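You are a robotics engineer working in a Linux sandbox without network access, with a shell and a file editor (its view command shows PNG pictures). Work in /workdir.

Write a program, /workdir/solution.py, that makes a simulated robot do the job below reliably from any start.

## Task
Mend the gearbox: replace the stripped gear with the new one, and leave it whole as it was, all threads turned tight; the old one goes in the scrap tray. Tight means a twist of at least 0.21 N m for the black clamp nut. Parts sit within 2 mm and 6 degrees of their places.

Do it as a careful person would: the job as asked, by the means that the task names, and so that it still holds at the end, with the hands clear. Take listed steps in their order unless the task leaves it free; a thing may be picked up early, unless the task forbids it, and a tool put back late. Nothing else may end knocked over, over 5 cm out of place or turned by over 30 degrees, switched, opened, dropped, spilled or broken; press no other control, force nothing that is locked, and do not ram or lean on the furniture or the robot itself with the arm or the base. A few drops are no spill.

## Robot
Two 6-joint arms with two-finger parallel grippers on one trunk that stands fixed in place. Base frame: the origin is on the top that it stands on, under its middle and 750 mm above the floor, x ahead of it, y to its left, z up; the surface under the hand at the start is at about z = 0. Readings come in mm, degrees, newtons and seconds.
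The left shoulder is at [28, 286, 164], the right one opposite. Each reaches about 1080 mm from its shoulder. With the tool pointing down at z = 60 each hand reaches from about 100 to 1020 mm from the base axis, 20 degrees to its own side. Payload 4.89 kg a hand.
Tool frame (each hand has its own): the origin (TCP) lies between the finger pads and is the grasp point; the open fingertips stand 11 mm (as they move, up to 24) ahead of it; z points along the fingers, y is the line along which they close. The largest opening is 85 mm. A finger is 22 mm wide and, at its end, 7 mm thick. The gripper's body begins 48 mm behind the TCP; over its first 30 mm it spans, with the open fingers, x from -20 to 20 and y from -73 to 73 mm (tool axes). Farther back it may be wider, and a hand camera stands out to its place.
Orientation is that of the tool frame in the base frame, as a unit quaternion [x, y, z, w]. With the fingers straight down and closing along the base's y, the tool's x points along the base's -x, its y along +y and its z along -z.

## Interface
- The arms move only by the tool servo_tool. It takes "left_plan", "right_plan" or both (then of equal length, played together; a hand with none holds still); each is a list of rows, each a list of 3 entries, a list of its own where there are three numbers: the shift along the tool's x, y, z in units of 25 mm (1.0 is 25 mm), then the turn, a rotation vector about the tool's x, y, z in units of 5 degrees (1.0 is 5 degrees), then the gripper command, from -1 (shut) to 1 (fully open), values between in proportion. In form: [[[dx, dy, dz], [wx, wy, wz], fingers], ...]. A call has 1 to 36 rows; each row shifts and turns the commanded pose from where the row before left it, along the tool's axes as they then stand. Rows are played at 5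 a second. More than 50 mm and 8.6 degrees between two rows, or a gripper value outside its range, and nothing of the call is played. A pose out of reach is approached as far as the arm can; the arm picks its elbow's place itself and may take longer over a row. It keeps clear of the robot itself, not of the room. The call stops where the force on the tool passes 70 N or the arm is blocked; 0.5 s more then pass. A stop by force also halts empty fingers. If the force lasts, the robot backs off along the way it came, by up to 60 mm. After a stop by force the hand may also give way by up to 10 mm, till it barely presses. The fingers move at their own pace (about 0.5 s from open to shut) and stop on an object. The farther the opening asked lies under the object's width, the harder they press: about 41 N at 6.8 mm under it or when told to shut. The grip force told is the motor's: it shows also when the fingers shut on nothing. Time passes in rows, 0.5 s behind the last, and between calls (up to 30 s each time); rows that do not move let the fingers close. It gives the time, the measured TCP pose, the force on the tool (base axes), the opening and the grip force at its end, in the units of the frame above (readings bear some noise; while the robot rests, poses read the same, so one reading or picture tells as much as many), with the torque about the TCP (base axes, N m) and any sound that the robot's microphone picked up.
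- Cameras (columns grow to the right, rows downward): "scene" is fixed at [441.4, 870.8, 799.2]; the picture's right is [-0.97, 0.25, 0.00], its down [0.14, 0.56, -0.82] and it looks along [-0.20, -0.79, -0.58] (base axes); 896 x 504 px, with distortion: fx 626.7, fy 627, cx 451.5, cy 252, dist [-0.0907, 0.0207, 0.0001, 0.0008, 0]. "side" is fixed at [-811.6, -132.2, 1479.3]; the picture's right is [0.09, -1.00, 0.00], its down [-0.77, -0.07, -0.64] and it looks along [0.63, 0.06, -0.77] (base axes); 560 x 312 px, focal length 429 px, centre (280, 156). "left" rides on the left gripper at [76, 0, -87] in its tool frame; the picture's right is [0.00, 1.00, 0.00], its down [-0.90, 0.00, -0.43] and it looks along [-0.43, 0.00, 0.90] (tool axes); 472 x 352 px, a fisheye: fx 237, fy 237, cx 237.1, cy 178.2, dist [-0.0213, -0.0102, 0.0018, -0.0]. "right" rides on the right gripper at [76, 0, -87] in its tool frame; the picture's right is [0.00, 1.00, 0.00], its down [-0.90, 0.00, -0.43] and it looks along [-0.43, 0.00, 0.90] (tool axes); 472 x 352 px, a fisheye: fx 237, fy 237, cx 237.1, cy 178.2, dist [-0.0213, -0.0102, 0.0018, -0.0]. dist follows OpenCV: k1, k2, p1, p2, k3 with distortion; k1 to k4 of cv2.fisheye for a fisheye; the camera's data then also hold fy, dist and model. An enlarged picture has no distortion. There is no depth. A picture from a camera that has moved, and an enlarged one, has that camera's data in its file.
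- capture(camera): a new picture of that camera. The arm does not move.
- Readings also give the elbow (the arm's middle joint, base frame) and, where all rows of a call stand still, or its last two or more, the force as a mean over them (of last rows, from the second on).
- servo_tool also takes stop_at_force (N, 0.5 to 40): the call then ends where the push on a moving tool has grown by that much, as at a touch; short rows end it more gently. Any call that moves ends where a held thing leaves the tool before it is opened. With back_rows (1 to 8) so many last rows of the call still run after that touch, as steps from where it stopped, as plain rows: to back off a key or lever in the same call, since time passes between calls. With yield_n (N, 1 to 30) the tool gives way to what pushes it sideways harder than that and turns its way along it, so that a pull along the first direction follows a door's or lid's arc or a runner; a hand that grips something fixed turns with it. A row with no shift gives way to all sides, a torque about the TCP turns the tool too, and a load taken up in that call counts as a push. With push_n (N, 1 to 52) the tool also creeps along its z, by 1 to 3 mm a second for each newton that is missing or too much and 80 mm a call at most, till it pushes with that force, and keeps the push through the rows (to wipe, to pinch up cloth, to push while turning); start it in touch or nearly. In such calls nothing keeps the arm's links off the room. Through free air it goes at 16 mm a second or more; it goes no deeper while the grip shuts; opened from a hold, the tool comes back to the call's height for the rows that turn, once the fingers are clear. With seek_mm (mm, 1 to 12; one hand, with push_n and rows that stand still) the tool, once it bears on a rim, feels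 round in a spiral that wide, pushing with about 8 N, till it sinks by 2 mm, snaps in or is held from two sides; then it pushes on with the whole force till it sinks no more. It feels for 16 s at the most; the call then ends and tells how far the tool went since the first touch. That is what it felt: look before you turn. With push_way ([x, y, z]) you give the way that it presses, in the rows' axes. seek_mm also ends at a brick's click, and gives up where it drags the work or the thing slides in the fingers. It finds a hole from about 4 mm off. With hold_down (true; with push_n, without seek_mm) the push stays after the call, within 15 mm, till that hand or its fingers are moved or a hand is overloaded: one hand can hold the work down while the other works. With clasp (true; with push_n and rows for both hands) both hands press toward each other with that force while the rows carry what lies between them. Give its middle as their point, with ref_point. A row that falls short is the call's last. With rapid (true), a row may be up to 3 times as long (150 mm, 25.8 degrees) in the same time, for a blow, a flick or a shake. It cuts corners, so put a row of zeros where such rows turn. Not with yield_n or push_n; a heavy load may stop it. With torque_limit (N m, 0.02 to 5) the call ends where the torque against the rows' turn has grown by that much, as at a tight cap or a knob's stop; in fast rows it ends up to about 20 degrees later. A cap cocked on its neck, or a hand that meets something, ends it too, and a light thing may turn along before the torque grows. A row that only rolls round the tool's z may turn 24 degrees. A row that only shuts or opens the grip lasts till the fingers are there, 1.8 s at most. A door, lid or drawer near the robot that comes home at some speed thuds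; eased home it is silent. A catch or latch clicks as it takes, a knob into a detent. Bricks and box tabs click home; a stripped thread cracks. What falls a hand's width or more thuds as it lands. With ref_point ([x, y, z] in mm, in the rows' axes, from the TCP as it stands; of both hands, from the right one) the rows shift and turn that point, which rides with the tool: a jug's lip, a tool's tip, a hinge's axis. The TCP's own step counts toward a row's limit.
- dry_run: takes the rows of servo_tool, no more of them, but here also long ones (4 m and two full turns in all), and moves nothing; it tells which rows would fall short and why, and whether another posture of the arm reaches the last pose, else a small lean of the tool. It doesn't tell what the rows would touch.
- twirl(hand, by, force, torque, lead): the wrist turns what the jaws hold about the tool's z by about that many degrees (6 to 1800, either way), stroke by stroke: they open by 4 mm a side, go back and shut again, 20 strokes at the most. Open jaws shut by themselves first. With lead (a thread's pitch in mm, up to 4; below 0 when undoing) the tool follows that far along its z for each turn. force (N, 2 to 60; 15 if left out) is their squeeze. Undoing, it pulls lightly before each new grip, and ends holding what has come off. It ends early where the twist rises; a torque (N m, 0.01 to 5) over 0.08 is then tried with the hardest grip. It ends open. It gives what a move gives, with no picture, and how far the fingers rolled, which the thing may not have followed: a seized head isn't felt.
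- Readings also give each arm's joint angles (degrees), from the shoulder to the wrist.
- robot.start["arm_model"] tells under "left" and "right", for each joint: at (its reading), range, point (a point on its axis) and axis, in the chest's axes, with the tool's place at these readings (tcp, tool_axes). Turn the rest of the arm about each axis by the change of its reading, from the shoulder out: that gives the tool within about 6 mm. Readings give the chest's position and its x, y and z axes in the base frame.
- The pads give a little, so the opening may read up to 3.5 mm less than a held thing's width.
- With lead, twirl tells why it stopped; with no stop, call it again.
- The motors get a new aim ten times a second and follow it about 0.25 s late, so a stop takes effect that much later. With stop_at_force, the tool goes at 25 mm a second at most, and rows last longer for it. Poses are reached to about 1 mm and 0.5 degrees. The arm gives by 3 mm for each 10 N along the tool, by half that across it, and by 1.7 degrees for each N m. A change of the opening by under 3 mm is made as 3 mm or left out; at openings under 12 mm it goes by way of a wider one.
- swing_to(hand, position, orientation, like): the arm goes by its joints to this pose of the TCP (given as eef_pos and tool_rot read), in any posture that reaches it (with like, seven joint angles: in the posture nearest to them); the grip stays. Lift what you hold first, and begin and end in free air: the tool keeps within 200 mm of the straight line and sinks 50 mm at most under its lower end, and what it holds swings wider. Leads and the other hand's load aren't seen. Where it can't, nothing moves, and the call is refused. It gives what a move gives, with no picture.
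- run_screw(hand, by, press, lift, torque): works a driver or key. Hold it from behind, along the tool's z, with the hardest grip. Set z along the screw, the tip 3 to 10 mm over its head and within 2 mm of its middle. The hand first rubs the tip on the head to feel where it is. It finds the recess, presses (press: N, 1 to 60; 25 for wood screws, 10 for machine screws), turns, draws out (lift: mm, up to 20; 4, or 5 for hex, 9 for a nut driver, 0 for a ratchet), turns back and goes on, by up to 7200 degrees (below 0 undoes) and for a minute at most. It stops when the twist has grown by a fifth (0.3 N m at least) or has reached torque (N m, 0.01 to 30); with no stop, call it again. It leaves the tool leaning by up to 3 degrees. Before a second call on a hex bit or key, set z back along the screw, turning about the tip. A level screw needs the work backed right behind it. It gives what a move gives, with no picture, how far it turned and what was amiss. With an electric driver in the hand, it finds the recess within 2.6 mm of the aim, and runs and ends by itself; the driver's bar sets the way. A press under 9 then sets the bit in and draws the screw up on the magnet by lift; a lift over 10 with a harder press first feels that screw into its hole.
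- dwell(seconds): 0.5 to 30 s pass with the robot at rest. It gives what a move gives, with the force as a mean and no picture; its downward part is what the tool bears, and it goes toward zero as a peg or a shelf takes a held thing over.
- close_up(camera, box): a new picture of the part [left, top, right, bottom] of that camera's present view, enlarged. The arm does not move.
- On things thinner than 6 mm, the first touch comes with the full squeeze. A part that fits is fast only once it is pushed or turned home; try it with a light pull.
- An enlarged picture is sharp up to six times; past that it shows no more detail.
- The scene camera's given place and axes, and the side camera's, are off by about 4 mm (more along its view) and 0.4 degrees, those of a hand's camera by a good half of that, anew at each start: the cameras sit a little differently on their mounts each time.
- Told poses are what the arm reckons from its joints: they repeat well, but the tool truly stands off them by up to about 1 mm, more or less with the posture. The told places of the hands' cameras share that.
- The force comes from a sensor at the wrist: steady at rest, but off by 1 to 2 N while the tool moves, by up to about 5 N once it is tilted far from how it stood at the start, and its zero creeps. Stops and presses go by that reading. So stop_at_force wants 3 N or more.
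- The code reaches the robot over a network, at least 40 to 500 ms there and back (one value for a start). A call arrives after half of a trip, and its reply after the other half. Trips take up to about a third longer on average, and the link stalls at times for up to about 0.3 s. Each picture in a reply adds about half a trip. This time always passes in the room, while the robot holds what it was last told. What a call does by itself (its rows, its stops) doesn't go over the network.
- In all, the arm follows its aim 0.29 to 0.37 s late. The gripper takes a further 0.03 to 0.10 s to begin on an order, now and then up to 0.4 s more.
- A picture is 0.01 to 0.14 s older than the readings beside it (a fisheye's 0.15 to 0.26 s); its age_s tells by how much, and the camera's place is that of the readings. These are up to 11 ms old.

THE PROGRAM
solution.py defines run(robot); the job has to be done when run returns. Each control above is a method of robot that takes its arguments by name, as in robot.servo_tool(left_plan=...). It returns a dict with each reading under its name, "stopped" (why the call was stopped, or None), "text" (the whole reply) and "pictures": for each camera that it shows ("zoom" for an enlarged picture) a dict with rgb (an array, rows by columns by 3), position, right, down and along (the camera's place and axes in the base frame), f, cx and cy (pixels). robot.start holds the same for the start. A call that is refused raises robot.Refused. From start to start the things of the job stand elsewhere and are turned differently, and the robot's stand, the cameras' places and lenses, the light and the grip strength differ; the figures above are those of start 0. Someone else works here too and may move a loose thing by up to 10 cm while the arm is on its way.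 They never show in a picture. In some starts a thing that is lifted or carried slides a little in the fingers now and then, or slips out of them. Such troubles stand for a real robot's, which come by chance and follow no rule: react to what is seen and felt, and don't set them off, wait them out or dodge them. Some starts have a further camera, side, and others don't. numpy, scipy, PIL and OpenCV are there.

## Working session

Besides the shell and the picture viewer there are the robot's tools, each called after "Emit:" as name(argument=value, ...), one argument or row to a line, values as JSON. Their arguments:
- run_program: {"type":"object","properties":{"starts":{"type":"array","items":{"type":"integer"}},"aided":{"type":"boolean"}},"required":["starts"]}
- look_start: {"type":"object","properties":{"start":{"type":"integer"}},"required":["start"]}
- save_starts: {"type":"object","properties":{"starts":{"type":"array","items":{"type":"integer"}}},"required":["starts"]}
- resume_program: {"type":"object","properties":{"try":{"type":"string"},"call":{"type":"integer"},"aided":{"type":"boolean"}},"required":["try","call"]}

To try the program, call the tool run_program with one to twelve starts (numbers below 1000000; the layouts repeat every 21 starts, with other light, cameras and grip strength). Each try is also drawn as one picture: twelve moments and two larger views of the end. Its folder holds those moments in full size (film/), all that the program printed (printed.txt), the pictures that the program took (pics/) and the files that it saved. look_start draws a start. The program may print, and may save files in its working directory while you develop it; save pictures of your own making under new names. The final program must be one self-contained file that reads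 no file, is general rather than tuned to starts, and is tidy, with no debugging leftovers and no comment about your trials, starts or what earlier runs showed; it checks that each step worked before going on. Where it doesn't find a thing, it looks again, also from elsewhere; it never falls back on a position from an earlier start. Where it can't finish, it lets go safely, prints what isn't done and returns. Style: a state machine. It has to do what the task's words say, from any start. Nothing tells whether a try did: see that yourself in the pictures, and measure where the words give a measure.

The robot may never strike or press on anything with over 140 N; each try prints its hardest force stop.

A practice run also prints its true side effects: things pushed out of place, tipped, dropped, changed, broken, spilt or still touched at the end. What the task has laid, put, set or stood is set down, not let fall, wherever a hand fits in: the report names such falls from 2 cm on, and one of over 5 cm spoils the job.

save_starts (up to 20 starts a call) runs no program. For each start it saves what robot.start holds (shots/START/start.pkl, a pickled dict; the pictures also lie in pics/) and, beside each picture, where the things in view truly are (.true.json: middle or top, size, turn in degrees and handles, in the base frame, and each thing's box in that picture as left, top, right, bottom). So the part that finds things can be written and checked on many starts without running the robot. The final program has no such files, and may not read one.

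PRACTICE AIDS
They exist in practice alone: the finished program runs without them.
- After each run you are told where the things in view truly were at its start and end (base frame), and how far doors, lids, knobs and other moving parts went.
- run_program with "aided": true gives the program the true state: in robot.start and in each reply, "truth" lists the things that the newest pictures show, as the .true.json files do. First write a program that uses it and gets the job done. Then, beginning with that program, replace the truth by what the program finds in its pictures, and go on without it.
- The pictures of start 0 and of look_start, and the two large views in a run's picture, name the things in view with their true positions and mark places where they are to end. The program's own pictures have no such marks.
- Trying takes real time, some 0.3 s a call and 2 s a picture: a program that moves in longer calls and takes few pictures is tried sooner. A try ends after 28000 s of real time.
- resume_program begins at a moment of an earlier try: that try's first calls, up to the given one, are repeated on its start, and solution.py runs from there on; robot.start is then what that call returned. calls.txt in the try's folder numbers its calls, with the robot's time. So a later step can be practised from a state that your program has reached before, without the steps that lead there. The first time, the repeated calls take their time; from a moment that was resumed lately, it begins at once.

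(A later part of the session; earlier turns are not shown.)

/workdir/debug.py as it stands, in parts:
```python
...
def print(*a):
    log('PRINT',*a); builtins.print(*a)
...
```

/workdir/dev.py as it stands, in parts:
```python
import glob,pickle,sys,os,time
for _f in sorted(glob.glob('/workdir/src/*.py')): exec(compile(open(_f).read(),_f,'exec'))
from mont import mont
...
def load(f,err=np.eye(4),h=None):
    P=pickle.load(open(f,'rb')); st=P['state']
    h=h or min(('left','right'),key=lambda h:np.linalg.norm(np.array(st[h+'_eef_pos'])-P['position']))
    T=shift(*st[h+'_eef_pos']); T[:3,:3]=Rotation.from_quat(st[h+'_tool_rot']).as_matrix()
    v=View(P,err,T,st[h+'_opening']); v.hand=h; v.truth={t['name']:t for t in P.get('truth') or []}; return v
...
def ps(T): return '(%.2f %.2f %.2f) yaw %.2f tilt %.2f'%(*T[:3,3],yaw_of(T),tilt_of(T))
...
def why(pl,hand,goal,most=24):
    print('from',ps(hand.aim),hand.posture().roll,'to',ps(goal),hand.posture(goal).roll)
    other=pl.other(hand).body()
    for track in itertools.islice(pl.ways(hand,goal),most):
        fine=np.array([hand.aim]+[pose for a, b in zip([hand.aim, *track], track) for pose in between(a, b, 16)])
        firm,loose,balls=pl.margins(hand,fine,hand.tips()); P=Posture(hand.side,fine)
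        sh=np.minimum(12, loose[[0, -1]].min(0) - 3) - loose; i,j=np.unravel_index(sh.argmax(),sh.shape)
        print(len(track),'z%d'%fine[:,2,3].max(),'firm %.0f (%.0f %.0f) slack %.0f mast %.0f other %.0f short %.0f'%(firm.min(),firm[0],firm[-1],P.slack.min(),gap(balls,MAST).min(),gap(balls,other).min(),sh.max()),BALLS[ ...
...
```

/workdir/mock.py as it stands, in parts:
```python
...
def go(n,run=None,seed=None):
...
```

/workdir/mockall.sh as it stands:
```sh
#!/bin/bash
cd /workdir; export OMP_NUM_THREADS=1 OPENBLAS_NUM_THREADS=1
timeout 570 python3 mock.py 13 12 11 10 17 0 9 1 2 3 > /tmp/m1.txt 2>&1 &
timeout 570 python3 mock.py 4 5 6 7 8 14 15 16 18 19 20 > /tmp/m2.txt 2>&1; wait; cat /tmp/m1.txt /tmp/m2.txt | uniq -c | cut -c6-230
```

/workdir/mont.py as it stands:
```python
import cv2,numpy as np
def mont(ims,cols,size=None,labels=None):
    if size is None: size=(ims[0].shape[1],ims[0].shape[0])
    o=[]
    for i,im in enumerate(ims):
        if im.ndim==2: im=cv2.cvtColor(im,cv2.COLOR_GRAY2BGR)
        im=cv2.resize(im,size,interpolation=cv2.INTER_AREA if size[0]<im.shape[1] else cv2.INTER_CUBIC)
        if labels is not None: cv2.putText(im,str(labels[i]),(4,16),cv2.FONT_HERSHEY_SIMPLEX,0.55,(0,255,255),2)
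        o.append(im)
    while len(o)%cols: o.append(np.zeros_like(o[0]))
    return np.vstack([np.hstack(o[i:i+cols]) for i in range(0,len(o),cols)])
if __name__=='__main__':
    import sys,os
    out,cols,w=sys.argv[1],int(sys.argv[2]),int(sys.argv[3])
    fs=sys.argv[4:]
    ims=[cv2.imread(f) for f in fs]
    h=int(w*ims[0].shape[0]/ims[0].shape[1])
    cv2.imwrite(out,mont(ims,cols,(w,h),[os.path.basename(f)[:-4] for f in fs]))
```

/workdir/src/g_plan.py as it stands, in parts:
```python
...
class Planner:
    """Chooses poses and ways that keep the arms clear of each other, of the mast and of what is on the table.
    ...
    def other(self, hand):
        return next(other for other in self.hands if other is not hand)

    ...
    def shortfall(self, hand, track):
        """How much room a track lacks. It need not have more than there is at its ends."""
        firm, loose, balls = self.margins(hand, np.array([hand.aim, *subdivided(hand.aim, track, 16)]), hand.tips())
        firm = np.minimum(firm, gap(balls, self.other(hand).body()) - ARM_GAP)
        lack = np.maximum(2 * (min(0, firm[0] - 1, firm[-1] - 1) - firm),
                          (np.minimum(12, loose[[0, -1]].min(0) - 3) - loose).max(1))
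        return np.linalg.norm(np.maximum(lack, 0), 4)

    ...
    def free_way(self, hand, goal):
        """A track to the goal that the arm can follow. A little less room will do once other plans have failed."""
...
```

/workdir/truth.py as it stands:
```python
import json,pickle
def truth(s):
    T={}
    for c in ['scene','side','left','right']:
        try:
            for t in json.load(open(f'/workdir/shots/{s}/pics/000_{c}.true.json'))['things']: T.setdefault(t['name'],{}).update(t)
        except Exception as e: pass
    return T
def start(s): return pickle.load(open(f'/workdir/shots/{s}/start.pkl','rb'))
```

```bash
cd /workdir && sed -i "s#glob.glob('/workdir/src/\*.py')#glob.glob('/workdir/'+os.environ.get('SRC','src')+'/*.py')#" dev.py && cp /tmp/m1.txt /tmp/m1_new.txt && cp /tmp/m2.txt /tmp/m2_new.txt && SRC=src_v6 ./mockall.sh
```

```text
 1 13 OK t481 n220 cpu49 -190.0 24 26 50 68 15 cla:l>(450,-20) cov:l>(530,-20) out:l>(350,-60) str:l>(230,40) str:r15>s new:l>c out:l>c cov:l>c cla:l>c H123
 1 12 OK t582 n311 cpu40 -330.0 75 23 84 24 15 cla:r>(270,-60) cov:r15>(270,100) out:r15>(270,220) str:r>(290,-140) str:l45>s new:l30>(290,-140) new:r15>c out:r15>c cov:r15>c cla:r>c H121
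 1 11 OK t558 n304 cpu52 -190.0 14 22 83 50 22 cla:l>(370,240) cov:l>(230,-40) out:l>(250,-220) str:l>s new:r>(390,340) new:l15>c out:l>c cov:l>c cla:l>c H123
 1 10 OK t494 n223 cpu48 -190.0 23 26 50 78 15 cla:l>(250,-160) cov:l>(530,20) out:l>(370,-40) str:l>(530,200) str:r15>s new:l>c out:l>c cov:l>c cla:l>c H123
 1 17 OK t396 n172 cpu29 -110.0 9 240 121 149 15 cla:l>(490,20) cov:l>(550,-80) out:l>(570,80) str:l15>s new:r15>c out:l>c cov:l>c cla:l>c H165
 1 0 OK t481 n234 cpu46 -190.0 45 28 154 27 15 cla:r>(270,80) cov:l>(250,-160) out:l>(290,-20) str:l15>s new:r>c out:l>c cov:l>c cla:r>c H123
 1 9 OK t471 n224 cpu40 -190.0 27 33 77 37 15 cla:r>(270,360) cov:l>(270,-60) out:l>(390,300) str:l>s new:r>c out:l>c cov:l>c cla:r>c H123
 1 1 OK t443 n178 cpu38 -190.0 27 45 69 41 15 cla:r>(390,-240) cov:r>(390,-320) out:l>(190,-140) str:l15>s new:r>c out:l>c cov:r>c cla:r>c H483
 1 2 OK t416 n174 cpu35 -190.0 33 36 78 54 15 cla:r>(390,-300) cov:r>(250,380) out:r>(310,-120) str:l>s new:r>c out:r>c cov:r>c cla:r>c H123
 1 3 OK t460 n226 cpu36 -190.0 20 38 97 48 15 cla:l>(250,-220) cov:l>(270,-20) out:l>(410,280) str:l>s new:r15>c out:l>c cov:l>c cla:l>c H123
 1 4 OK t469 n220 cpu35 -190.0 20 26 108 20 15 cla:r>(270,140) cov:r>(290,-100) out:r>(190,180) str:l>s new:r>c out:r>c cov:l>c cla:r>c H123
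 1 5 OK t428 n178 cpu46 -190.0 35 36 119 25 15 cla:r>(350,300) cov:l>(390,180) out:l>(530,320) str:l>s new:r>c out:l>c cov:l>c cla:r>c H123
 1 6 OK t473 n231 cpu34 -190.0 32 29 101 40 15 cla:r>(290,400) cov:l>(410,260) out:l>(250,-120) str:l>s new:r>c out:l>c cov:l>c cla:r>c H123
 1 7 OK t441 n187 cpu41 -190.0 46 37 97 75 15 cla:l>(390,240) cov:l>(290,0) out:l>(470,340) str:l15>s new:r>(330,120) new:l>c out:l>c cov:l>c cla:l>c H123
 1 8 OK t466 n202 cpu45 -190.0 48 23 107 63 15 cla:l>(370,180) cov:l>(230,20) out:l>(470,300) str:l>s new:r>(310,120) new:l>c out:l>c cov:l>c cla:l>c H123
 1 14 OK t445 n213 cpu43 -190.0 29 47 104 68 15 cla:r>(270,160) cov:r>(330,-140) out:r>(330,-20) str:l>s new:r>c out:r>c cov:r>c cla:r>c H123
 1 15 OK t468 n214 cpu49 -190.0 19 45 114 23 0 cla:r>(490,-280) cov:r15>(410,-260) out:l>(230,60) str:l>s new:r15>c out:l>c cov:r15>c cla:r>c H299
 1 16 OK t427 n176 cpu38 -190.0 19 42 92 65 15 cla:r>(290,180) cov:r>(290,-100) out:l>(410,300) str:l15>s new:r>c out:l>c cov:l>c cla:r>c H123
 1 18 OK t476 n220 cpu39 -190.0 38 31 118 67 6 cla:r>(430,-260) cov:r>(310,-80) out:r>(550,-300) str:l>s new:r>c out:r>c cov:l>c cla:r>c H123
 1 19 OK t434 n180 cpu30 -190.0 26 28 96 60 15 cla:r>(270,380) cov:l>(290,-120) out:l>(310,140) str:l>s new:r>c out:l>c cov:l>c cla:r>c H123
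 1 20 OK t451 n194 cpu39 -190.0 37 41 80 68 15 cla:r>(530,-280) cov:r>(390,-280) out:l>(190,-140) str:l>s new:r>c out:l>c cov:r>c cla:r>c H301
```

```bash
cd /workdir && cat > t52.py <<'EOF'
from mock import *
og=Planner.gets_to
def gets_to(s,hand,goal):
    a=hand.aim; tr=s.free_way(hand,goal); m0=dict(hand.robot.mins); sf=tr and s.shortfall(hand,tr)
    if tr and hand.load and max(p[2,3] for p in tr)>400: why(s,hand,goal,12)
    r=og(s,hand,goal)
    if tr and (sf or hand.load and max(p[2,3] for p in tr)>250): print(hand.name,hand.load and hand.load.name,ps(a),'->',ps(goal),'zmax %.0f'%max(p[2,3] for p in tr),'short %.1f'%sf,'other',ps(s.other(hand).aim),hand.robot.mins)
    return r
Planner.gets_to=gets_to
go(int(sys.argv[1]))
EOF
timeout 500 python3 t52.py 1 > /tmp/a1.txt & timeout 500 python3 t52.py 8 > /tmp/a8.txt; wait; cat /tmp/a1.txt /tmp/a8.txt | cut -c1-330
```

```text
from (206.01 70.38 152.00) yaw 45.24 tilt 180.00 [-167.] to (390.00 -240.00 152.00) yaw -44.76 tilt 180.00 [-127.51]
11 z152 firm 15 (15 55) slack 15 mast 142 other 107 short 45 body [ 312. -108.  267.] swing 58..8 worst@58
11 z152 firm 15 (15 55) slack 15 mast 142 other 107 short 45 body [ 312. -108.  267.] swing 58..8 worst@58
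13 z152 firm 15 (15 55) slack 15 mast 142 other 107 short 65 cam [ 450. -103.  251.] swing 58..8 worst@58
13 z152 firm -5 (15 55) slack 15 mast 142 other 107 short 25 cam [ 326. -109.  251.] swing 58..8 worst@34
13 z152 firm -67 (15 55) slack 15 mast 142 other 107 short 21 cam [ 313. -109.  251.] swing 58..8 worst@27
14 z152 firm -156 (15 55) slack 15 mast 137 other 107 short -3 el [  51. -420.  589.] swing 58..8 worst@16
15 z152 firm 15 (15 55) slack 15 mast 142 other 107 short 57 cam [ 432. -115.  251.] swing 58..8 worst@58
15 z152 firm 15 (15 55) slack 15 mast 142 other 107 short 80 body [ 432. -114.  242.] swing 58..8 worst@58
17 z200 firm 12 (15 55) slack 15 mast 142 other 107 short 36 body [301. -90. 290.] swing 58..8 worst@25
19 z200 firm 15 (15 55) slack 15 mast 142 other 107 short 45 body [350. -68. 290.] swing 58..8 worst@58
19 z200 firm -25 (15 55) slack 15 mast 142 other 107 short 28 kn [ 317. -107.  262.] swing 58..8 worst@32
19 z200 firm -84 (15 55) slack 15 mast 142 other 107 short 12 cam [308. -74. 299.] swing 58..8 worst@27
right clamp nut (206.01 70.38 152.00) yaw 45.24 tilt 180.00 -> (390.00 -240.00 152.00) yaw -44.76 tilt 180.00 zmax 420 short 0.0 other (380.00 286.00 650.00) yaw 180.00 tilt 180.00 {'leaf': 43, 'other': 49, 'own': 145, 'mast': 119, 'slack': 15}
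right cover (184.97 27.24 152.00) yaw -26.00 tilt 180.00 -> (390.00 -320.00 152.00) yaw -176.00 tilt 180.00 zmax 330 short 0.0 other (380.00 286.00 650.00) yaw 180.00 tilt 180.00 {'leaf': 37, 'other': 49, 'own': 97, 'mast': 72, 'slack': 15}
from (390.00 -320.00 152.00) yaw -176.00 tilt 180.00 [-10.01] to (131.04 53.54 152.00) yaw -26.00 tilt 180.00 [-88.78]
19 z152 firm -23 (48 35) slack 163 mast 41 other 96 short 8 load [349. -83. 133.] swing -6..65 worst@24
19 z152 firm -23 (48 35) slack 163 mast 41 other 96 short 8 load [349. -83. 133.] swing -6..65 worst@24
21 z152 firm 25 (48 35) slack 180 mast 41 other 96 short 56 load [ 424. -101.  133.] swing -6..65 worst@12
21 z152 firm -71 (48 35) slack 134 mast 40 other 96 short 8 load [ 92.  13. 133.] swing -6..65 worst@27
21 z152 firm -182 (48 35) slack 49 mast 36 other 96 short 14 load [ 88.   2. 133.] swing -6..65 worst@16
21 z152 firm -241 (48 35) slack -42 mast 14 other 96 short 192 el [-295. -187.  175.] swing -6..65 worst@11
23 z152 firm 35 (48 35) slack 180 mast 41 other 96 short 67 load [427. -79. 133.] swing -6..65 worst@65
23 z152 firm 35 (48 35) slack 180 mast 41 other 96 short 101 load [451.  11. 133.] swing -6..65 worst@65
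25 z200 firm -44 (48 35) slack 163 mast 41 other 90 short 9 kn [ 297. -116.  262.] swing -6..65 worst@22
27 z200 firm 2 (48 35) slack 180 mast 41 other 90 short 43 load [ 436. -117.  181.] swing -6..65 worst@12
27 z200 firm -88 (48 35) slack 134 mast 41 other 90 short 1 kn [109.   9. 250.] swing -6..65 worst@27
27 z200 firm -185 (48 35) slack 49 mast 41 other 90 short 1 kn [109.   9. 250.] swing -6..65 worst@16
right cover (390.00 -320.00 152.00) yaw -176.00 tilt 180.00 -> (131.04 53.54 152.00) yaw -26.00 tilt 180.00 zmax 512 short 0.0 other (390.05 157.27 650.00) yaw 160.00 tilt 180.00 {'leaf': 37, 'other': 49, 'own': 69, 'mast': 41, 'slack': 15}
from (390.00 -240.00 152.00) yaw -14.76 tilt 180.00 [-157.51] to (206.01 70.38 152.00) yaw 34.00 tilt 180.00 [-155.76]
9 z152 firm 34 (55 35) slack 62 mast 142 other 133 short 45 body [ 308. -102.  267.] swing 8..58 worst@24
9 z152 firm 34 (55 35) slack 62 mast 142 other 133 short 45 body [ 308. -102.  267.] swing 8..58 worst@24
10 z152 firm 34 (55 35) slack 53 mast 142 other 133 short 65 cam [ 451. -103.  251.] swing 8..58 worst@55
10 z152 firm -5 (55 35) slack 62 mast 142 other 133 short 32 cam [329. -97. 251.] swing 8..58 worst@35
11 z152 firm -67 (55 35) slack 35 mast 142 other 133 short 22 cam [ 312. -102.  251.] swing 8..58 worst@27
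13 z152 firm -156 (55 35) slack -20 mast 139 other 133 short -3 el [  22. -350.  587.] swing 8..58 worst@16
13 z152 firm 34 (55 35) slack 62 mast 142 other 133 short 61 cam [ 439. -114.  251.] swing 8..58 worst@54
15 z152 firm 35 (55 35) slack 62 mast 142 other 133 short 80 body [ 432. -114.  242.] swing 8..58 worst@58
15 z200 firm 12 (55 35) slack 62 mast 142 other 127 short 36 body [301. -91. 290.] swing 8..58 worst@24
16 z200 firm 32 (55 35) slack 53 mast 142 other 127 short 45 body [357. -74. 290.] swing 8..58 worst@8
16 z200 firm -25 (55 35) slack 62 mast 142 other 127 short 20 kn [ 305. -107.  262.] swing 8..58 worst@33
17 z200 firm -84 (55 35) slack 35 mast 142 other 127 short 13 cam [309. -86. 299.] swing 8..58 worst@27
right clamp nut (390.00 -240.00 152.00) yaw -14.76 tilt 180.00 -> (206.01 70.38 152.00) yaw 34.00 tilt 180.00 zmax 420 short 0.0 other (390.05 157.27 650.00) yaw 160.00 tilt 180.00 {'leaf': 27, 'other': 49, 'own': 69, 'mast': 41, 'slack': 15}
1 OK t456 n179 cpu45 -190.0 27 49 69 41 15 cla:r>(390,-240) cov:r>(390,-320) out:l>(190,-140) str:l15>s new:r>c out:l>c cov:r>c cla:r>c H483
left stripped gear (207.84 -160.87 152.00) yaw 75.00 tilt 165.00 -> (245.16 -377.87 152.00) yaw 105.00 tilt 165.00 zmax 260 short 0.0 other (314.87 -184.63 650.00) yaw -160.00 tilt 180.00 {'leaf': 47, 'other': 4, 'own': 110, 'mast': 65, 'slack': 15}
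8 OK t453 n185 cpu43 -190.0 47 4 107 65 15 cla:l>(370,180) cov:l>(230,20) out:l>(470,300) str:l15>s new:r>(310,120) new:l>c out:l>c cov:l>c cla:l>c H123
```

View /workdir/v/lay1.png

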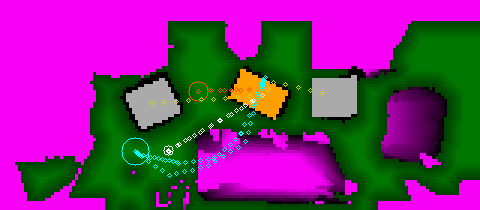

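Emit:
run_program(
  starts=[474,516,537,472,514,512,515,517,521,505,519,524],
  aided=true,
)

```text
start 474: the program ran to its end; ended at 742 s after 464 calls; force stops 0; side effects: none; picture: runs/035_start474/film.png
truly, at the start (base frame, mm): gearbox case middle [214.0, 451.0, 45.0], turned 97.0 degrees; brass pinion middle [221.0, 395.0, 59.0], turned 97.0 degrees; new gear middle [93.0, 162.0, 14.0], turned 84.0 degrees; orange output gear middle [210.0, 482.0, 82.0], turned 97.0 degrees; clear gearbox cover middle [214.0, 451.0, 84.0], turned 97.0 degrees; black clamp nut middle [216.0, 435.0, 93.0], turned 97.0 degrees; stripped gear middle [216.0, 435.0, 64.0], turned 97.0 degrees; gears scrap top [88.0, 740.0, 4.0], turned 112.0 degrees
truly, at the end (base frame, mm): gearbox case middle [214.0, 448.0, 45.0], turned 97.0 degrees; brass pinion middle [221.0, 393.0, 59.0], turned 97.0 degrees; new gear middle [215.0, 432.0, 64.0], turned -172.0 degrees; orange output gear middle [209.0, 480.0, 82.0], turned 97.0 degrees; clear gearbox cover middle [213.0, 448.0, 84.0], turned 97.0 degrees; black clamp nut middle [216.0, 432.0, 93.0], turned 158.0 degrees; stripped gear middle [108.0, 725.0, 14.0], turned 172.0 degrees; gears scrap top [88.0, 740.0, 4.0], turned 112.0 degrees
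The gearbox is mended; its nut was turned to 0.31 N m.

start 516: the program ran to its end; ended at 721 s after 372 calls; force stops 0; side effects: none; picture: runs/035_start516/film.png
truly, at the start (base frame, mm): gearbox case middle [214.0, 450.0, 45.0], turned 97.0 degrees; brass pinion middle [221.0, 395.0, 59.0], turned 97.0 degrees; new gear middle [93.0, 162.0, 14.0], turned 84.0 degrees; orange output gear middle [210.0, 482.0, 82.0], turned 97.0 degrees; clear gearbox cover middle [214.0, 450.0, 84.0], turned 97.0 degrees; black clamp nut middle [216.0, 435.0, 93.0], turned 97.0 degrees; stripped gear middle [216.0, 435.0, 64.0], turned 97.0 degrees; gears scrap top [88.0, 740.0, 4.0], turned 112.0 degrees
truly, at the end (base frame, mm): gearbox case middle [214.0, 450.0, 45.0], turned 97.0 degrees; brass pinion middle [221.0, 395.0, 59.0], turned 97.0 degrees; new gear middle [93.0, 162.0, 14.0], turned 84.0 degrees; orange output gear middle [210.0, 482.0, 82.0], turned 97.0 degrees; clear gearbox cover middle [214.0, 450.0, 84.0], turned 97.0 degrees; black clamp nut middle [216.0, 435.0, 93.0], turned 97.0 degrees; stripped gear middle [216.0, 435.0, 64.0], turned 97.0 degrees; gears scrap top [88.0, 740.0, 4.0], turned 112.0 degrees
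identify: the new gear is not to be seen
identify: the new gear is not to be seen
identify: the new gear is not to be seen
identify: the new gear is not to be seen
identify: the new gear is not to be seen
identify: the new gear is not to be seen
identify: the new gear is not to be seen
identify: the new gear is not to be seen
identify: the new gear is not to be seen
identify: the new gear is not to be seen
Not done: the stripped gear is not in the scrap tray; the new gear is not in its place; the clamp nut has not been tightened.

start 537: the program ran to its end; ended at 718 s after 464 calls; force stops 0; side effects: none; picture: runs/035_start537/film.png
truly, at the start (base frame, mm): gearbox case middle [214.0, 451.0, 45.0], turned 97.0 degrees; brass pinion middle [221.0, 395.0, 59.0], turned 97.0 degrees; new gear middle [93.0, 162.0, 14.0], turned 84.0 degrees; orange output gear middle [210.0, 482.0, 82.0], turned 97.0 degrees; clear gearbox cover middle [214.0, 451.0, 84.0], turned 97.0 degrees; black clamp nut middle [216.0, 435.0, 93.0], turned 97.0 degrees; stripped gear middle [216.0, 435.0, 64.0], turned 97.0 degrees; gears scrap top [88.0, 740.0, 4.0], turned 112.0 degrees
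truly, at the end (base frame, mm): gearbox case middle [214.0, 448.0, 45.0], turned 97.0 degrees; brass pinion middle [221.0, 393.0, 59.0], turned 97.0 degrees; new gear middle [216.0, 432.0, 64.0], turned -173.0 degrees; orange output gear middle [209.0, 480.0, 82.0], turned 97.0 degrees; clear gearbox cover middle [214.0, 449.0, 84.0], turned 97.0 degrees; black clamp nut middle [216.0, 432.0, 93.0], turned 69.0 degrees; stripped gear middle [107.0, 723.0, 14.0], turned -129.0 degrees; gears scrap top [88.0, 740.0, 4.0], turned 112.0 degrees
The gearbox is mended; its nut was turned to 0.35 N m.

start 472: the program ran to its end; ended at 851 s after 420 calls; force stops 0; side effects: none; picture: runs/035_start472/film.png
truly, at the start (base frame, mm): gearbox case middle [208.0, -298.0, 45.0], turned -54.0 degrees; brass pinion middle [174.0, -253.0, 59.0], turned -54.0 degrees; new gear middle [233.0, -20.0, 14.0], turned -93.0 degrees; orange output gear middle [227.0, -324.0, 82.0], turned -54.0 degrees; clear gearbox cover middle [208.0, -298.0, 84.0], turned -54.0 degrees; black clamp nut middle [198.0, -285.0, 93.0], turned -54.0 degrees; stripped gear middle [198.0, -285.0, 64.0], turned -54.0 degrees; gears scrap top [198.0, -607.0, 4.0], turned -110.0 degrees; gearbox leaflet middle [482.0, -312.0, 133.0], turned -72.0 degrees; spares tray middle [237.0, -21.0, 21.0], turned -93.0 degrees; scrap tray middle [198.0, -607.0, 26.0], turned -110.0 degrees
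truly, at the end (base frame, mm): gearbox case middle [206.0, -296.0, 45.0], turned -54.0 degrees; brass pinion middle [173.0, -251.0, 59.0], turned -55.0 degrees; new gear middle [197.0, -283.0, 64.0], turned -53.0 degrees; orange output gear middle [225.0, -321.0, 82.0], turned -144.0 degrees; clear gearbox cover middle [206.0, -296.0, 84.0], turned -54.0 degrees; black clamp nut middle [197.0, -283.0, 93.0], turned -79.0 degrees; stripped gear middle [198.0, -617.0, 14.0], turned 11.0 degrees; gears scrap top [198.0, -607.0, 4.0], turned -110.0 degrees
The gearbox is mended; its nut was turned to 0.33 N m.

start 514: the program ran to its end; ended at 894 s after 406 calls; force stops 0; side effects: none; picture: runs/035_start514/film.png
truly, at the start (base frame, mm): gearbox case middle [208.0, -298.0, 45.0], turned -54.0 degrees; brass pinion middle [174.0, -253.0, 59.0], turned -54.0 degrees; new gear middle [233.0, -20.0, 14.0], turned -93.0 degrees; orange output gear middle [227.0, -324.0, 82.0], turned -54.0 degrees; clear gearbox cover middle [208.0, -298.0, 84.0], turned -54.0 degrees; black clamp nut middle [198.0, -286.0, 93.0], turned -54.0 degrees; stripped gear middle [198.0, -286.0, 64.0], turned -54.0 degrees; gears scrap top [198.0, -607.0, 4.0], turned -110.0 degrees; gearbox leaflet middle [482.0, -312.0, 133.0], turned -72.0 degrees; spares tray middle [237.0, -21.0, 21.0], turned -93.0 degrees
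truly, at the end (base frame, mm): gearbox case middle [207.0, -296.0, 45.0], turned -54.0 degrees; brass pinion middle [174.0, -251.0, 59.0], turned -54.0 degrees; new gear middle [197.0, -284.0, 64.0], turned -53.0 degrees; orange output gear middle [226.0, -322.0, 82.0], turned 36.0 degrees; clear gearbox cover middle [206.0, -297.0, 84.0], turned -54.0 degrees; black clamp nut middle [197.0, -284.0, 93.0], turned -165.0 degrees; stripped gear middle [196.0, -610.0, 14.0], turned -169.0 degrees; gears scrap top [198.0, -607.0, 4.0], turned -110.0 degrees
take: the stripped gear is not where it was expected
The gearbox is mended; its nut was turned to 0.34 N m.

start 512: the program ran to its end; ended at 614 s after 340 calls; force stops 0; side effects: none; picture: runs/035_start512/film.png
truly, at the start (base frame, mm): gearbox case middle [207.0, -180.0, 45.0], turned -90.0 degrees; brass pinion middle [207.0, -124.0, 59.0], turned -90.0 degrees; new gear middle [209.0, 219.0, 14.0], turned -102.0 degrees; orange output gear middle [207.0, -212.0, 82.0], turned -90.0 degrees; clear gearbox cover middle [207.0, -180.0, 84.0], turned -90.0 degrees; black clamp nut middle [207.0, -164.0, 93.0], turned -90.0 degrees; stripped gear middle [207.0, -164.0, 64.0], turned -90.0 degrees; gears scrap top [246.0, -381.0, 4.0], turned -60.0 degrees; gearbox leaflet middle [472.0, -130.0, 133.0], turned -93.0 degrees; green plug middle [376.0, -646.0, 11.0], turned -180.0 degrees; green plug middle [332.0, -646.0, 11.0], turned 180.0 degrees; red plug middle [294.0, -648.0, 10.0], turned -180.0 degrees; red plug middle [250.0, -648.0, 10.0], turned -180.0 degrees; green lead middle [354.0, -748.0, 7.0]; scrap tray middle [246.0, -381.0, 26.0], turned -60.0 degrees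; blue plug middle [212.0, -648.0, 9.0], turned -180.0 degrees
truly, at the end (base frame, mm): gearbox case middle [206.0, -179.0, 45.0], turned -90.0 degrees; brass pinion middle [206.0, -123.0, 59.0], turned -90.0 degrees; new gear middle [206.0, -163.0, 64.0], turned -179.0 degrees; orange output gear middle [207.0, -211.0, 82.0], turned -10.0 degrees; clear gearbox cover middle [207.0, -180.0, 84.0], turned -90.0 degrees; black clamp nut middle [206.0, -163.0, 93.0], turned 149.0 degrees; stripped gear middle [226.0, -372.0, 14.0], turned 59.0 degrees; gears scrap top [246.0, -381.0, 4.0], turned -60.0 degrees
take: the output gear is not where it was expected
The gearbox is mended; its nut was turned to 0.40 N m.

start 515: the program ran to its end; ended at 850 s after 458 calls; force stops 0; side effects: none; picture: runs/035_start515/film.png
truly, at the start (base frame, mm): gearbox case middle [119.0, -156.0, 45.0], turned -19.0 degrees; brass pinion middle [66.0, -138.0, 59.0], turned -19.0 degrees; new gear middle [201.0, 186.0, 14.0], turned -99.0 degrees; orange output gear middle [149.0, -167.0, 82.0], turned -19.0 degrees; clear gearbox cover middle [119.0, -156.0, 84.0], turned -19.0 degrees; black clamp nut middle [104.0, -151.0, 93.0], turned -19.0 degrees; stripped gear middle [104.0, -151.0, 64.0], turned -19.0 degrees; gears scrap top [198.0, -381.0, 4.0], turned -94.0 degrees; gearbox leaflet middle [427.0, -112.0, 133.0], turned -86.0 degrees; green plug middle [332.0, -596.0, 11.0], turned 180.0 degrees; green plug middle [376.0, -596.0, 11.0], turned -180.0 degrees; red plug middle [294.0, -598.0, 10.0], turned -180.0 degrees; red plug middle [250.0, -598.0, 10.0], turned -180.0 degrees; blue plug middle [212.0, -598.0, 9.0], turned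 -180.0 degrees; green lead middle [354.0, -698.0, 7.0]; red lead middle [272.0, -699.0, 7.0]
truly, at the end (base frame, mm): gearbox case middle [118.0, -154.0, 45.0], turned -20.0 degrees; brass pinion middle [65.0, -135.0, 59.0], turned -20.0 degrees; new gear middle [103.0, -148.0, 64.0], turned -20.0 degrees; orange output gear middle [148.0, -165.0, 82.0], turned -100.0 degrees; clear gearbox cover middle [118.0, -154.0, 84.0], turned -20.0 degrees; black clamp nut middle [103.0, -148.0, 93.0], turned 51.0 degrees; stripped gear middle [194.0, -356.0, 14.0], turned 26.0 degrees; gears scrap top [198.0, -381.0, 4.0], turned -94.0 degrees
The gearbox is mended; its nut was turned to 0.35 N m.

start 517: the program ran to its end; ended at 903 s after 398 calls; force stops 0; side effects: none; picture: runs/035_start517/film.png
truly, at the start (base frame, mm): gearbox case middle [246.0, -289.0, 45.0], turned -97.0 degrees; brass pinion middle [253.0, -233.0, 59.0], turned -97.0 degrees; new gear middle [214.0, -92.0, 14.0], turned -86.0 degrees; orange output gear middle [242.0, -321.0, 82.0], turned -97.0 degrees; clear gearbox cover middle [246.0, -289.0, 84.0], turned -97.0 degrees; black clamp nut middle [248.0, -273.0, 93.0], turned -97.0 degrees; stripped gear middle [248.0, -273.0, 64.0], turned -97.0 degrees; gears scrap top [231.0, -629.0, 4.0], turned -113.0 degrees; gearbox leaflet middle [470.0, -330.0, 133.0], turned -97.0 degrees; spares tray middle [218.0, -92.0, 21.0], turned -86.0 degrees; scrap tray middle [231.0, -629.0, 26.0], turned -113.0 degrees; blue t-shirt middle [310.0, 272.0, 28.0], its own corners (two of the hem, then the upper outer ends) [[252.0, 220.0, 2.0], [289.0, 308.0, 1.0], [369.0, 208.0, 1.0], [327.0, 225.0, 37.0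]], the middle of its top edge [335.0, 235.0, 29.0], 22% lying open
truly, at the end (base frame, mm): gearbox case middle [246.0, -288.0, 45.0], turned -97.0 degrees; brass pinion middle [253.0, -232.0, 59.0], turned -97.0 degrees; new gear middle [248.0, -272.0, 64.0], turned -97.0 degrees; orange output gear middle [242.0, -319.0, 82.0], turned -8.0 degrees; clear gearbox cover middle [246.0, -288.0, 84.0], turned -97.0 degrees; black clamp nut middle [248.0, -272.0, 93.0], turned -166.0 degrees; stripped gear middle [233.0, -658.0, 14.0], turned -113.0 degrees; gears scrap top [231.0, -629.0, 4.0], turned -113.0 degrees
take: the output gear is not where it was expected
The gearbox is mended; its nut was turned to 0.31 N m.

start 521: the program ran to its end; ended at 528 s after 311 calls; force stops 0; side effects: none; picture: runs/035_start521/film.png
truly, at the start (base frame, mm): gearbox case middle [475.0, 190.0, 45.0], turned 79.0 degrees; brass pinion middle [465.0, 135.0, 59.0], turned 79.0 degrees; new gear middle [388.0, -149.0, 14.0], turned 88.0 degrees; orange output gear middle [481.0, 221.0, 82.0], turned 79.0 degrees; clear gearbox cover middle [475.0, 190.0, 84.0], turned 79.0 degrees; black clamp nut middle [472.0, 174.0, 93.0], turned 79.0 degrees; stripped gear middle [472.0, 174.0, 64.0], turned 79.0 degrees; gears scrap top [393.0, 406.0, 4.0], turned 62.0 degrees; scrap tray middle [393.0, 406.0, 26.0], turned 62.0 degrees; gearbox leaflet middle [181.0, 19.0, 133.0], turned 87.0 degrees; spares tray middle [384.0, -148.0, 21.0], turned 88.0 degrees; red plug middle [350.0, 648.0, 10.0], turned 0.0 degrees; red plug middle [306.0, 648.0, 10.0], turned 0.0 degrees; blue plug middle [388.0, 648.0, 9.0], turned 0.0 degrees; green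 plug middle [268.0, 646.0, 11.0], turned 0.0 degrees; blue plug middle [432.0, 648.0, 9.0], turned 0.0 degrees
truly, at the end (base frame, mm): gearbox case middle [474.0, 190.0, 45.0], turned 79.0 degrees; brass pinion middle [464.0, 135.0, 59.0], turned 79.0 degrees; new gear middle [471.0, 174.0, 64.0], turned 79.0 degrees; orange output gear middle [480.0, 221.0, 82.0], turned 79.0 degrees; clear gearbox cover middle [474.0, 190.0, 84.0], turned 79.0 degrees; black clamp nut middle [471.0, 174.0, 93.0], turned -79.0 degrees; stripped gear middle [414.0, 414.0, 14.0], turned 61.0 degrees; gears scrap top [393.0, 406.0, 4.0], turned 62.0 degrees
The gearbox is mended; its nut was turned to 0.33 N m.

start 505: the program ran to its end; ended at 734 s after 354 calls; force stops 0; side effects: none; picture: runs/035_start505/film.png
truly, at the start (base frame, mm): gearbox case middle [199.0, 56.0, 45.0], turned -116.0 degrees; brass pinion middle [224.0, 106.0, 59.0], turned -116.0 degrees; new gear middle [206.0, 311.0, 14.0], turned -89.0 degrees; orange output gear middle [185.0, 27.0, 82.0], turned -116.0 degrees; clear gearbox cover middle [199.0, 56.0, 84.0], turned -116.0 degrees; black clamp nut middle [206.0, 70.0, 93.0], turned -116.0 degrees; stripped gear middle [206.0, 70.0, 64.0], turned -116.0 degrees; gears scrap top [230.0, -295.0, 4.0], turned -64.0 degrees; gearbox leaflet middle [435.0, 66.0, 133.0], turned -91.0 degrees
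truly, at the end (base frame, mm): gearbox case middle [198.0, 55.0, 45.0], turned -116.0 degrees; brass pinion middle [223.0, 105.0, 59.0], turned -116.0 degrees; new gear middle [205.0, 69.0, 64.0], turned -116.0 degrees; orange output gear middle [184.0, 26.0, 82.0], turned -116.0 degrees; clear gearbox cover middle [198.0, 55.0, 84.0], turned -117.0 degrees; black clamp nut middle [205.0, 69.0, 93.0], turned -155.0 degrees; stripped gear middle [221.0, -293.0, 14.0], turned -124.0 degrees; gears scrap top [230.0, -295.0, 4.0], turned -64.0 degrees
lift: the cover slipped out of the fingers
The gearbox is mended; its nut was turned to 0.33 N m.

start 519: the program ran to its end; ended at 717 s after 349 calls; force stops 0; side effects: none; picture: runs/035_start519/film.png
truly, at the start (base frame, mm): gearbox case middle [153.0, -49.0, 45.0], turned -60.0 degrees; brass pinion middle [124.0, -1.0, 59.0], turned -60.0 degrees; new gear middle [201.0, 214.0, 14.0], turned -76.0 degrees; orange output gear middle [169.0, -77.0, 82.0], turned -60.0 degrees; clear gearbox cover middle [153.0, -49.0, 84.0], turned -60.0 degrees; black clamp nut middle [145.0, -36.0, 93.0], turned -60.0 degrees; stripped gear middle [145.0, -36.0, 64.0], turned -60.0 degrees; gears scrap top [236.0, -285.0, 4.0], turned -69.0 degrees; gearbox leaflet middle [414.0, 90.0, 133.0], turned -91.0 degrees; green plug middle [376.0, -546.0, 11.0], turned -180.0 degrees; green plug middle [332.0, -546.0, 11.0], turned 180.0 degrees; red plug middle [294.0, -548.0, 10.0], turned -180.0 degrees; scrap tray middle [236.0, -285.0, 26.0], turned -69.0 degrees
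truly, at the end (base frame, mm): gearbox case middle [151.0, -50.0, 45.0], turned -59.0 degrees; brass pinion middle [123.0, -2.0, 59.0], turned -60.0 degrees; new gear middle [143.0, -36.0, 64.0], turned -149.0 degrees; orange output gear middle [168.0, -78.0, 82.0], turned -60.0 degrees; clear gearbox cover middle [152.0, -51.0, 84.0], turned -59.0 degrees; black clamp nut middle [143.0, -37.0, 93.0], turned 24.0 degrees; stripped gear middle [232.0, -284.0, 14.0], turned -9.0 degrees; gears scrap top [236.0, -285.0, 4.0], turned -69.0 degrees
The gearbox is mended; its nut was turned to 0.33 N m.

start 524: the program ran to its end; ended at 609 s after 337 calls; force stops 0; side effects: none; picture: runs/035_start524/film.png
truly, at the start (base frame, mm): gearbox case middle [251.0, 20.0, 45.0], turned -98.0 degrees; brass pinion middle [258.0, 76.0, 59.0], turned -98.0 degrees; new gear middle [214.0, 240.0, 14.0], turned -70.0 degrees; orange output gear middle [246.0, -11.0, 82.0], turned -98.0 degrees; clear gearbox cover middle [251.0, 20.0, 84.0], turned -98.0 degrees; black clamp nut middle [253.0, 36.0, 93.0], turned -98.0 degrees; stripped gear middle [253.0, 36.0, 64.0], turned -98.0 degrees; gears scrap top [208.0, -291.0, 4.0], turned -73.0 degrees; gearbox leaflet middle [437.0, 66.0, 133.0], turned -87.0 degrees; spares tray middle [218.0, 242.0, 21.0], turned -70.0 degrees
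truly, at the end (base frame, mm): gearbox case middle [249.0, 19.0, 45.0], turned -98.0 degrees; brass pinion middle [257.0, 75.0, 59.0], turned -98.0 degrees; new gear middle [251.0, 35.0, 64.0], turned -98.0 degrees; orange output gear middle [245.0, -12.0, 82.0], turned -98.0 degrees; clear gearbox cover middle [249.0, 19.0, 84.0], turned -98.0 degrees; black clamp nut middle [251.0, 35.0, 93.0], turned 13.0 degrees; stripped gear middle [206.0, -294.0, 14.0], turned 167.0 degrees; gears scrap top [208.0, -291.0, 4.0], turned -73.0 degrees
The gearbox is mended; its nut was turned to 0.36 N m.
```

```bash
cd /workdir; head -70 runs/035_start516/log.txt | sed 's/   */ /g' | cut -c1-200; ls runs/035_start516 | head -30; cat mont.py
```

```text
0/0 STATE survey None None left cpu0
1/2 l 3 (413.2 476.9 419.5) q-31 F (-0.7 -1.0 -0.7) T-0.02 op 85.2 0.1
2/3 r 3 (385.9 46.8 419.7) q42 F (0.3 -0.4 -0.4) T-0.01 op 85.2 0.0
4/7 r 13 (470.3 -200.3 440.3) q87 F (0.3 1.8 -1.2) T0.03 op 85.2 0.1
7/10 r 12 (299.8 -130.2 439.9) q21 F (1.0 -3.4 1.4) T-0.21 op 85.2 0.0
10/13 r 6 (300.1 -350.2 440.0) q-10 F (0.7 -2.8 1.9) T-0.17 op 85.2 0.2
13/17 l 13 (469.8 199.4 440.0) q88 F (-0.2 0.8 -0.5) T-0.03 op 85.2 0.2
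16/21 l 12 (300.2 130.4 439.6) q21 F (0.9 -0.4 -0.8) T-0.04 op 85.2 0.1
19/23 l 6 (299.1 349.9 439.9) q-10 F (0.0 -0.8 0.4) T-0.07 op 85.2 0.1
20/23 STATE identify None None left cpu2
20/23 find new gear False False 
20/23 find new gear False False 
22/35 l 23 (418.0 461.9 299.6) q156 F (-0.3 -0.5 0.4) T-0.04 op 85.2 0.0
24/35 loc v8 n354 share 0.06 (203.6 489.6 -8.2) y91.4 t0.0 d (-6.0 5.3 -0.2) -18.6
24/35 loc v8 n354 share 0.09 (208.8 485.9 -2.9) y110.0 t0.0 d (-0.8 1.7 -0.9) 0.1
24/35 loc v8 n354 share 0.09 (213.9 485.1 3.2) y136.0 t0.0 d (4.3 0.8 -0.8) 26.1
24/35 loc v8 n354 share 0.08 (208.7 486.3 8.4) y74.5 t0.0 d (-1.0 2.1 -1.6) -35.5
24/35 loc v8 n354 share 0.08 (219.6 480.1 16.9) y120.0 t0.0 d (10.0 -4.2 0.9) 10.1
26/38 l 2 (418.0 461.9 299.7) q156 F (-0.4 -0.8 0.3) T-0.06 op 85.2 0.0
28/38 loc v10 n354 share 0.10 (203.6 489.7 -8.1) y91.6 t0.0 d (-6.1 6.2 -0.1) 11.7
28/38 loc v10 n354 share 0.10 (209.8 485.9 -1.2) y46.9 t0.0 d (0.1 2.5 0.8) -33.0
28/38 loc v10 n354 share 0.10 (214.1 485.4 3.6) y46.6 t0.0 d (4.4 2.0 -0.4) -33.4
28/38 loc v10 n354 share 0.07 (211.9 480.2 8.2) y106.5 t0.0 d (2.2 -3.2 -1.8) 26.6
28/38 loc v10 n354 share 0.06 (214.7 475.2 15.4) y71.0 t0.0 d (5.0 -8.3 -0.6) -9.0
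28/38 find new gear False False 
28/38 PRINT identify: the new gear is not to be seen
28/38 STATE recover None None left cpu10
29/40 l 1 (418.0 461.9 299.7) q156 F (-0.4 -0.7 0.4) T-0.05 op 85.2 0.0
29/40 STATE survey None None left cpu10
30/42 l 4 (418.2 462.0 419.7) q156 F (-0.2 -0.7 -0.3) T-0.05 op 85.2 0.0
31/43 r 2 (300.2 -350.1 440.0) q-10 F (0.9 -2.8 2.2) T-0.18 op 85.2 0.1
33/46 r 12 (470.2 -235.1 439.9) q82 F (1.1 1.1 -0.5) T0.08 op 85.2 0.0
36/50 r 12 (335.1 -130.1 439.8) q20 F (1.4 -2.4 1.5) T-0.15 op 85.2 0.0
39/53 r 7 (335.2 -385.0 439.6) q-14 F (1.2 -2.7 1.8) T-0.18 op 85.2 0.0
42/57 l 13 (469.6 235.4 439.9) q82 F (-0.6 0.7 -0.6) T0.00 op 85.2 0.0
45/61 l 12 (334.7 130.4 440.0) q19 F (0.7 -0.8 -0.1) T-0.09 op 85.2 0.0
48/64 l 7 (334.3 385.3 439.9) q-14 F (0.3 -1.7 0.1) T-0.13 op 85.2 0.1
49/64 STATE identify None None left cpu12
49/64 find new gear False False 
49/64 find new gear False False 
49/64 find new gear False False 
49/64 find new gear False False 
49/64 find new gear False False 
49/64 PRINT identify: the new gear is not to be seen
49/64 STATE recover None None left cpu23
50/76 l 1 (334.5 385.2 439.9) q-14 F (0.4 -2.1 -0.1) T-0.16 op 85.2 0.2
50/76 STATE survey None None left cpu23
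51/77 l 2 (334.5 385.2 439.9) q-14 F (0.2 -1.8 -0.1) T-0.13 op 85.2 0.2
52/78 r 2 (335.3 -384.9 439.6) q-14 F (0.9 -2.7 2.1) T-0.17 op 85.2 0.1
54/82 l 12 (469.9 270.0 439.9) q76 F (-0.4 0.0 -1.2) T0.00 op 85.2 0.2
57/85 l 12 (369.8 130.3 439.8) q18 F (0.4 -0.8 0.0) T-0.08 op 85.2 0.1
60/88 l 8 (369.5 419.9 439.5) q-17 F (0.7 -1.9 -1.1) T-0.13 op 85.2 0.1
63/92 r 12 (470.0 -269.7 440.0) q76 F (0.4 0.1 -0.5) T0.02 op 85.2 0.1
66/96 r 12 (370.2 -130.0 439.6) q18 F (0.7 -3.0 2.0) T-0.18 op 85.2 0.1
69/99 r 8 (370.3 -419.5 439.5) q-18 F (0.7 -2.4 2.2) T-0.14 op 85.2 0.1
70/99 STATE identify None None left cpu25
70/99 find new gear False False 
70/99 find new gear False False 
70/99 find new gear False False 
70/99 find new gear False False 
70/99 find new gear False False 
70/99 find new gear False False 
72/118 r 10 (344.8 -787.4 307.0) q-91 F (0.5 -2.1 1.2) T-0.07 op 85.2 0.1
74/118 loc v24 n354 share 0.08 (185.7 -808.4 -7.9) y82.7 t0.0 d (4.9 -1.4 0.1) -1.9
74/118 loc v24 n354 share 0.09 (187.2 -808.6 -2.4) y82.6 t0.0 d (6.4 -1.6 0.8) -2.0
74/118 loc v24 n354 share 0.10 (179.8 -807.0 2.2) y115.8 t0.0 d (-1.0 -0.0 0.6) 31.1
74/118 loc v24 n354 share 0.11 (180.7 -807.0 5.7) y115.8 t0.0 d (-0.1 0.0 -0.7) 31.1
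74/118 loc v24 n354 share 0.11 (182.0 -807.1 9.9) y84.3 t0.0 d (1.2 -0.1 -1.3) -0.3
74/118 loc v24 n354 share 0.11 (183.4 -807.2 14.5) y84.3 t0.0 d (2.6 -0.2 -1.5) -0.3
76/124 r 16 (289.4 -883.2 306.7) q10 F (-0.1 1.0 -0.6) T0.01 op 85.2 0.1
calls.txt
film
film.png
log.txt
pics
printed.txt
solution.py
v001.pkl
v002.pkl
v003.pkl
v004.pkl
v005.pkl
v006.pkl
v007.pkl
v008.pkl
v009.pkl
v010.pkl
v011.pkl
v012.pkl
v013.pkl
v014.pkl
v015.pkl
v016.pkl
v017.pkl
v018.pkl
v019.pkl
v020.pkl
v021.pkl
v022.pkl
v023.pkl
import cv2,numpy as np
def mont(ims,cols,size=None,labels=None):
    if size is None: size=(ims[0].shape[1],ims[0].shape[0])
    o=[]
    for i,im in enumerate(ims):
        if im.ndim==2: im=cv2.cvtColor(im,cv2.COLOR_GRAY2BGR)
        im=cv2.resize(im,size,interpolation=cv2.INTER_AREA if size[0]<im.shape[1] else cv2.INTER_CUBIC)
        if labels is not None: cv2.putText(im,str(labels[i]),(4,16),cv2.FONT_HERSHEY_SIMPLEX,0.55,(0,255,255),2)
        o.append(im)
    while len(o)%cols: o.append(np.zeros_like(o[0]))
    return np.vstack([np.hstack(o[i:i+cols]) for i in range(0,len(o),cols)])
if __name__=='__main__':
    import sys,os
    out,cols,w=sys.argv[1],int(sys.argv[2]),int(sys.argv[3])
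    fs=sys.argv[4:]
    ims=[cv2.imread(f) for f in fs]
    h=int(w*ims[0].shape[0]/ims[0].shape[1])
    cv2.imwrite(out,mont(ims,cols,(w,h),[os.path.basename(f)[:-4] for f in fs]))
```

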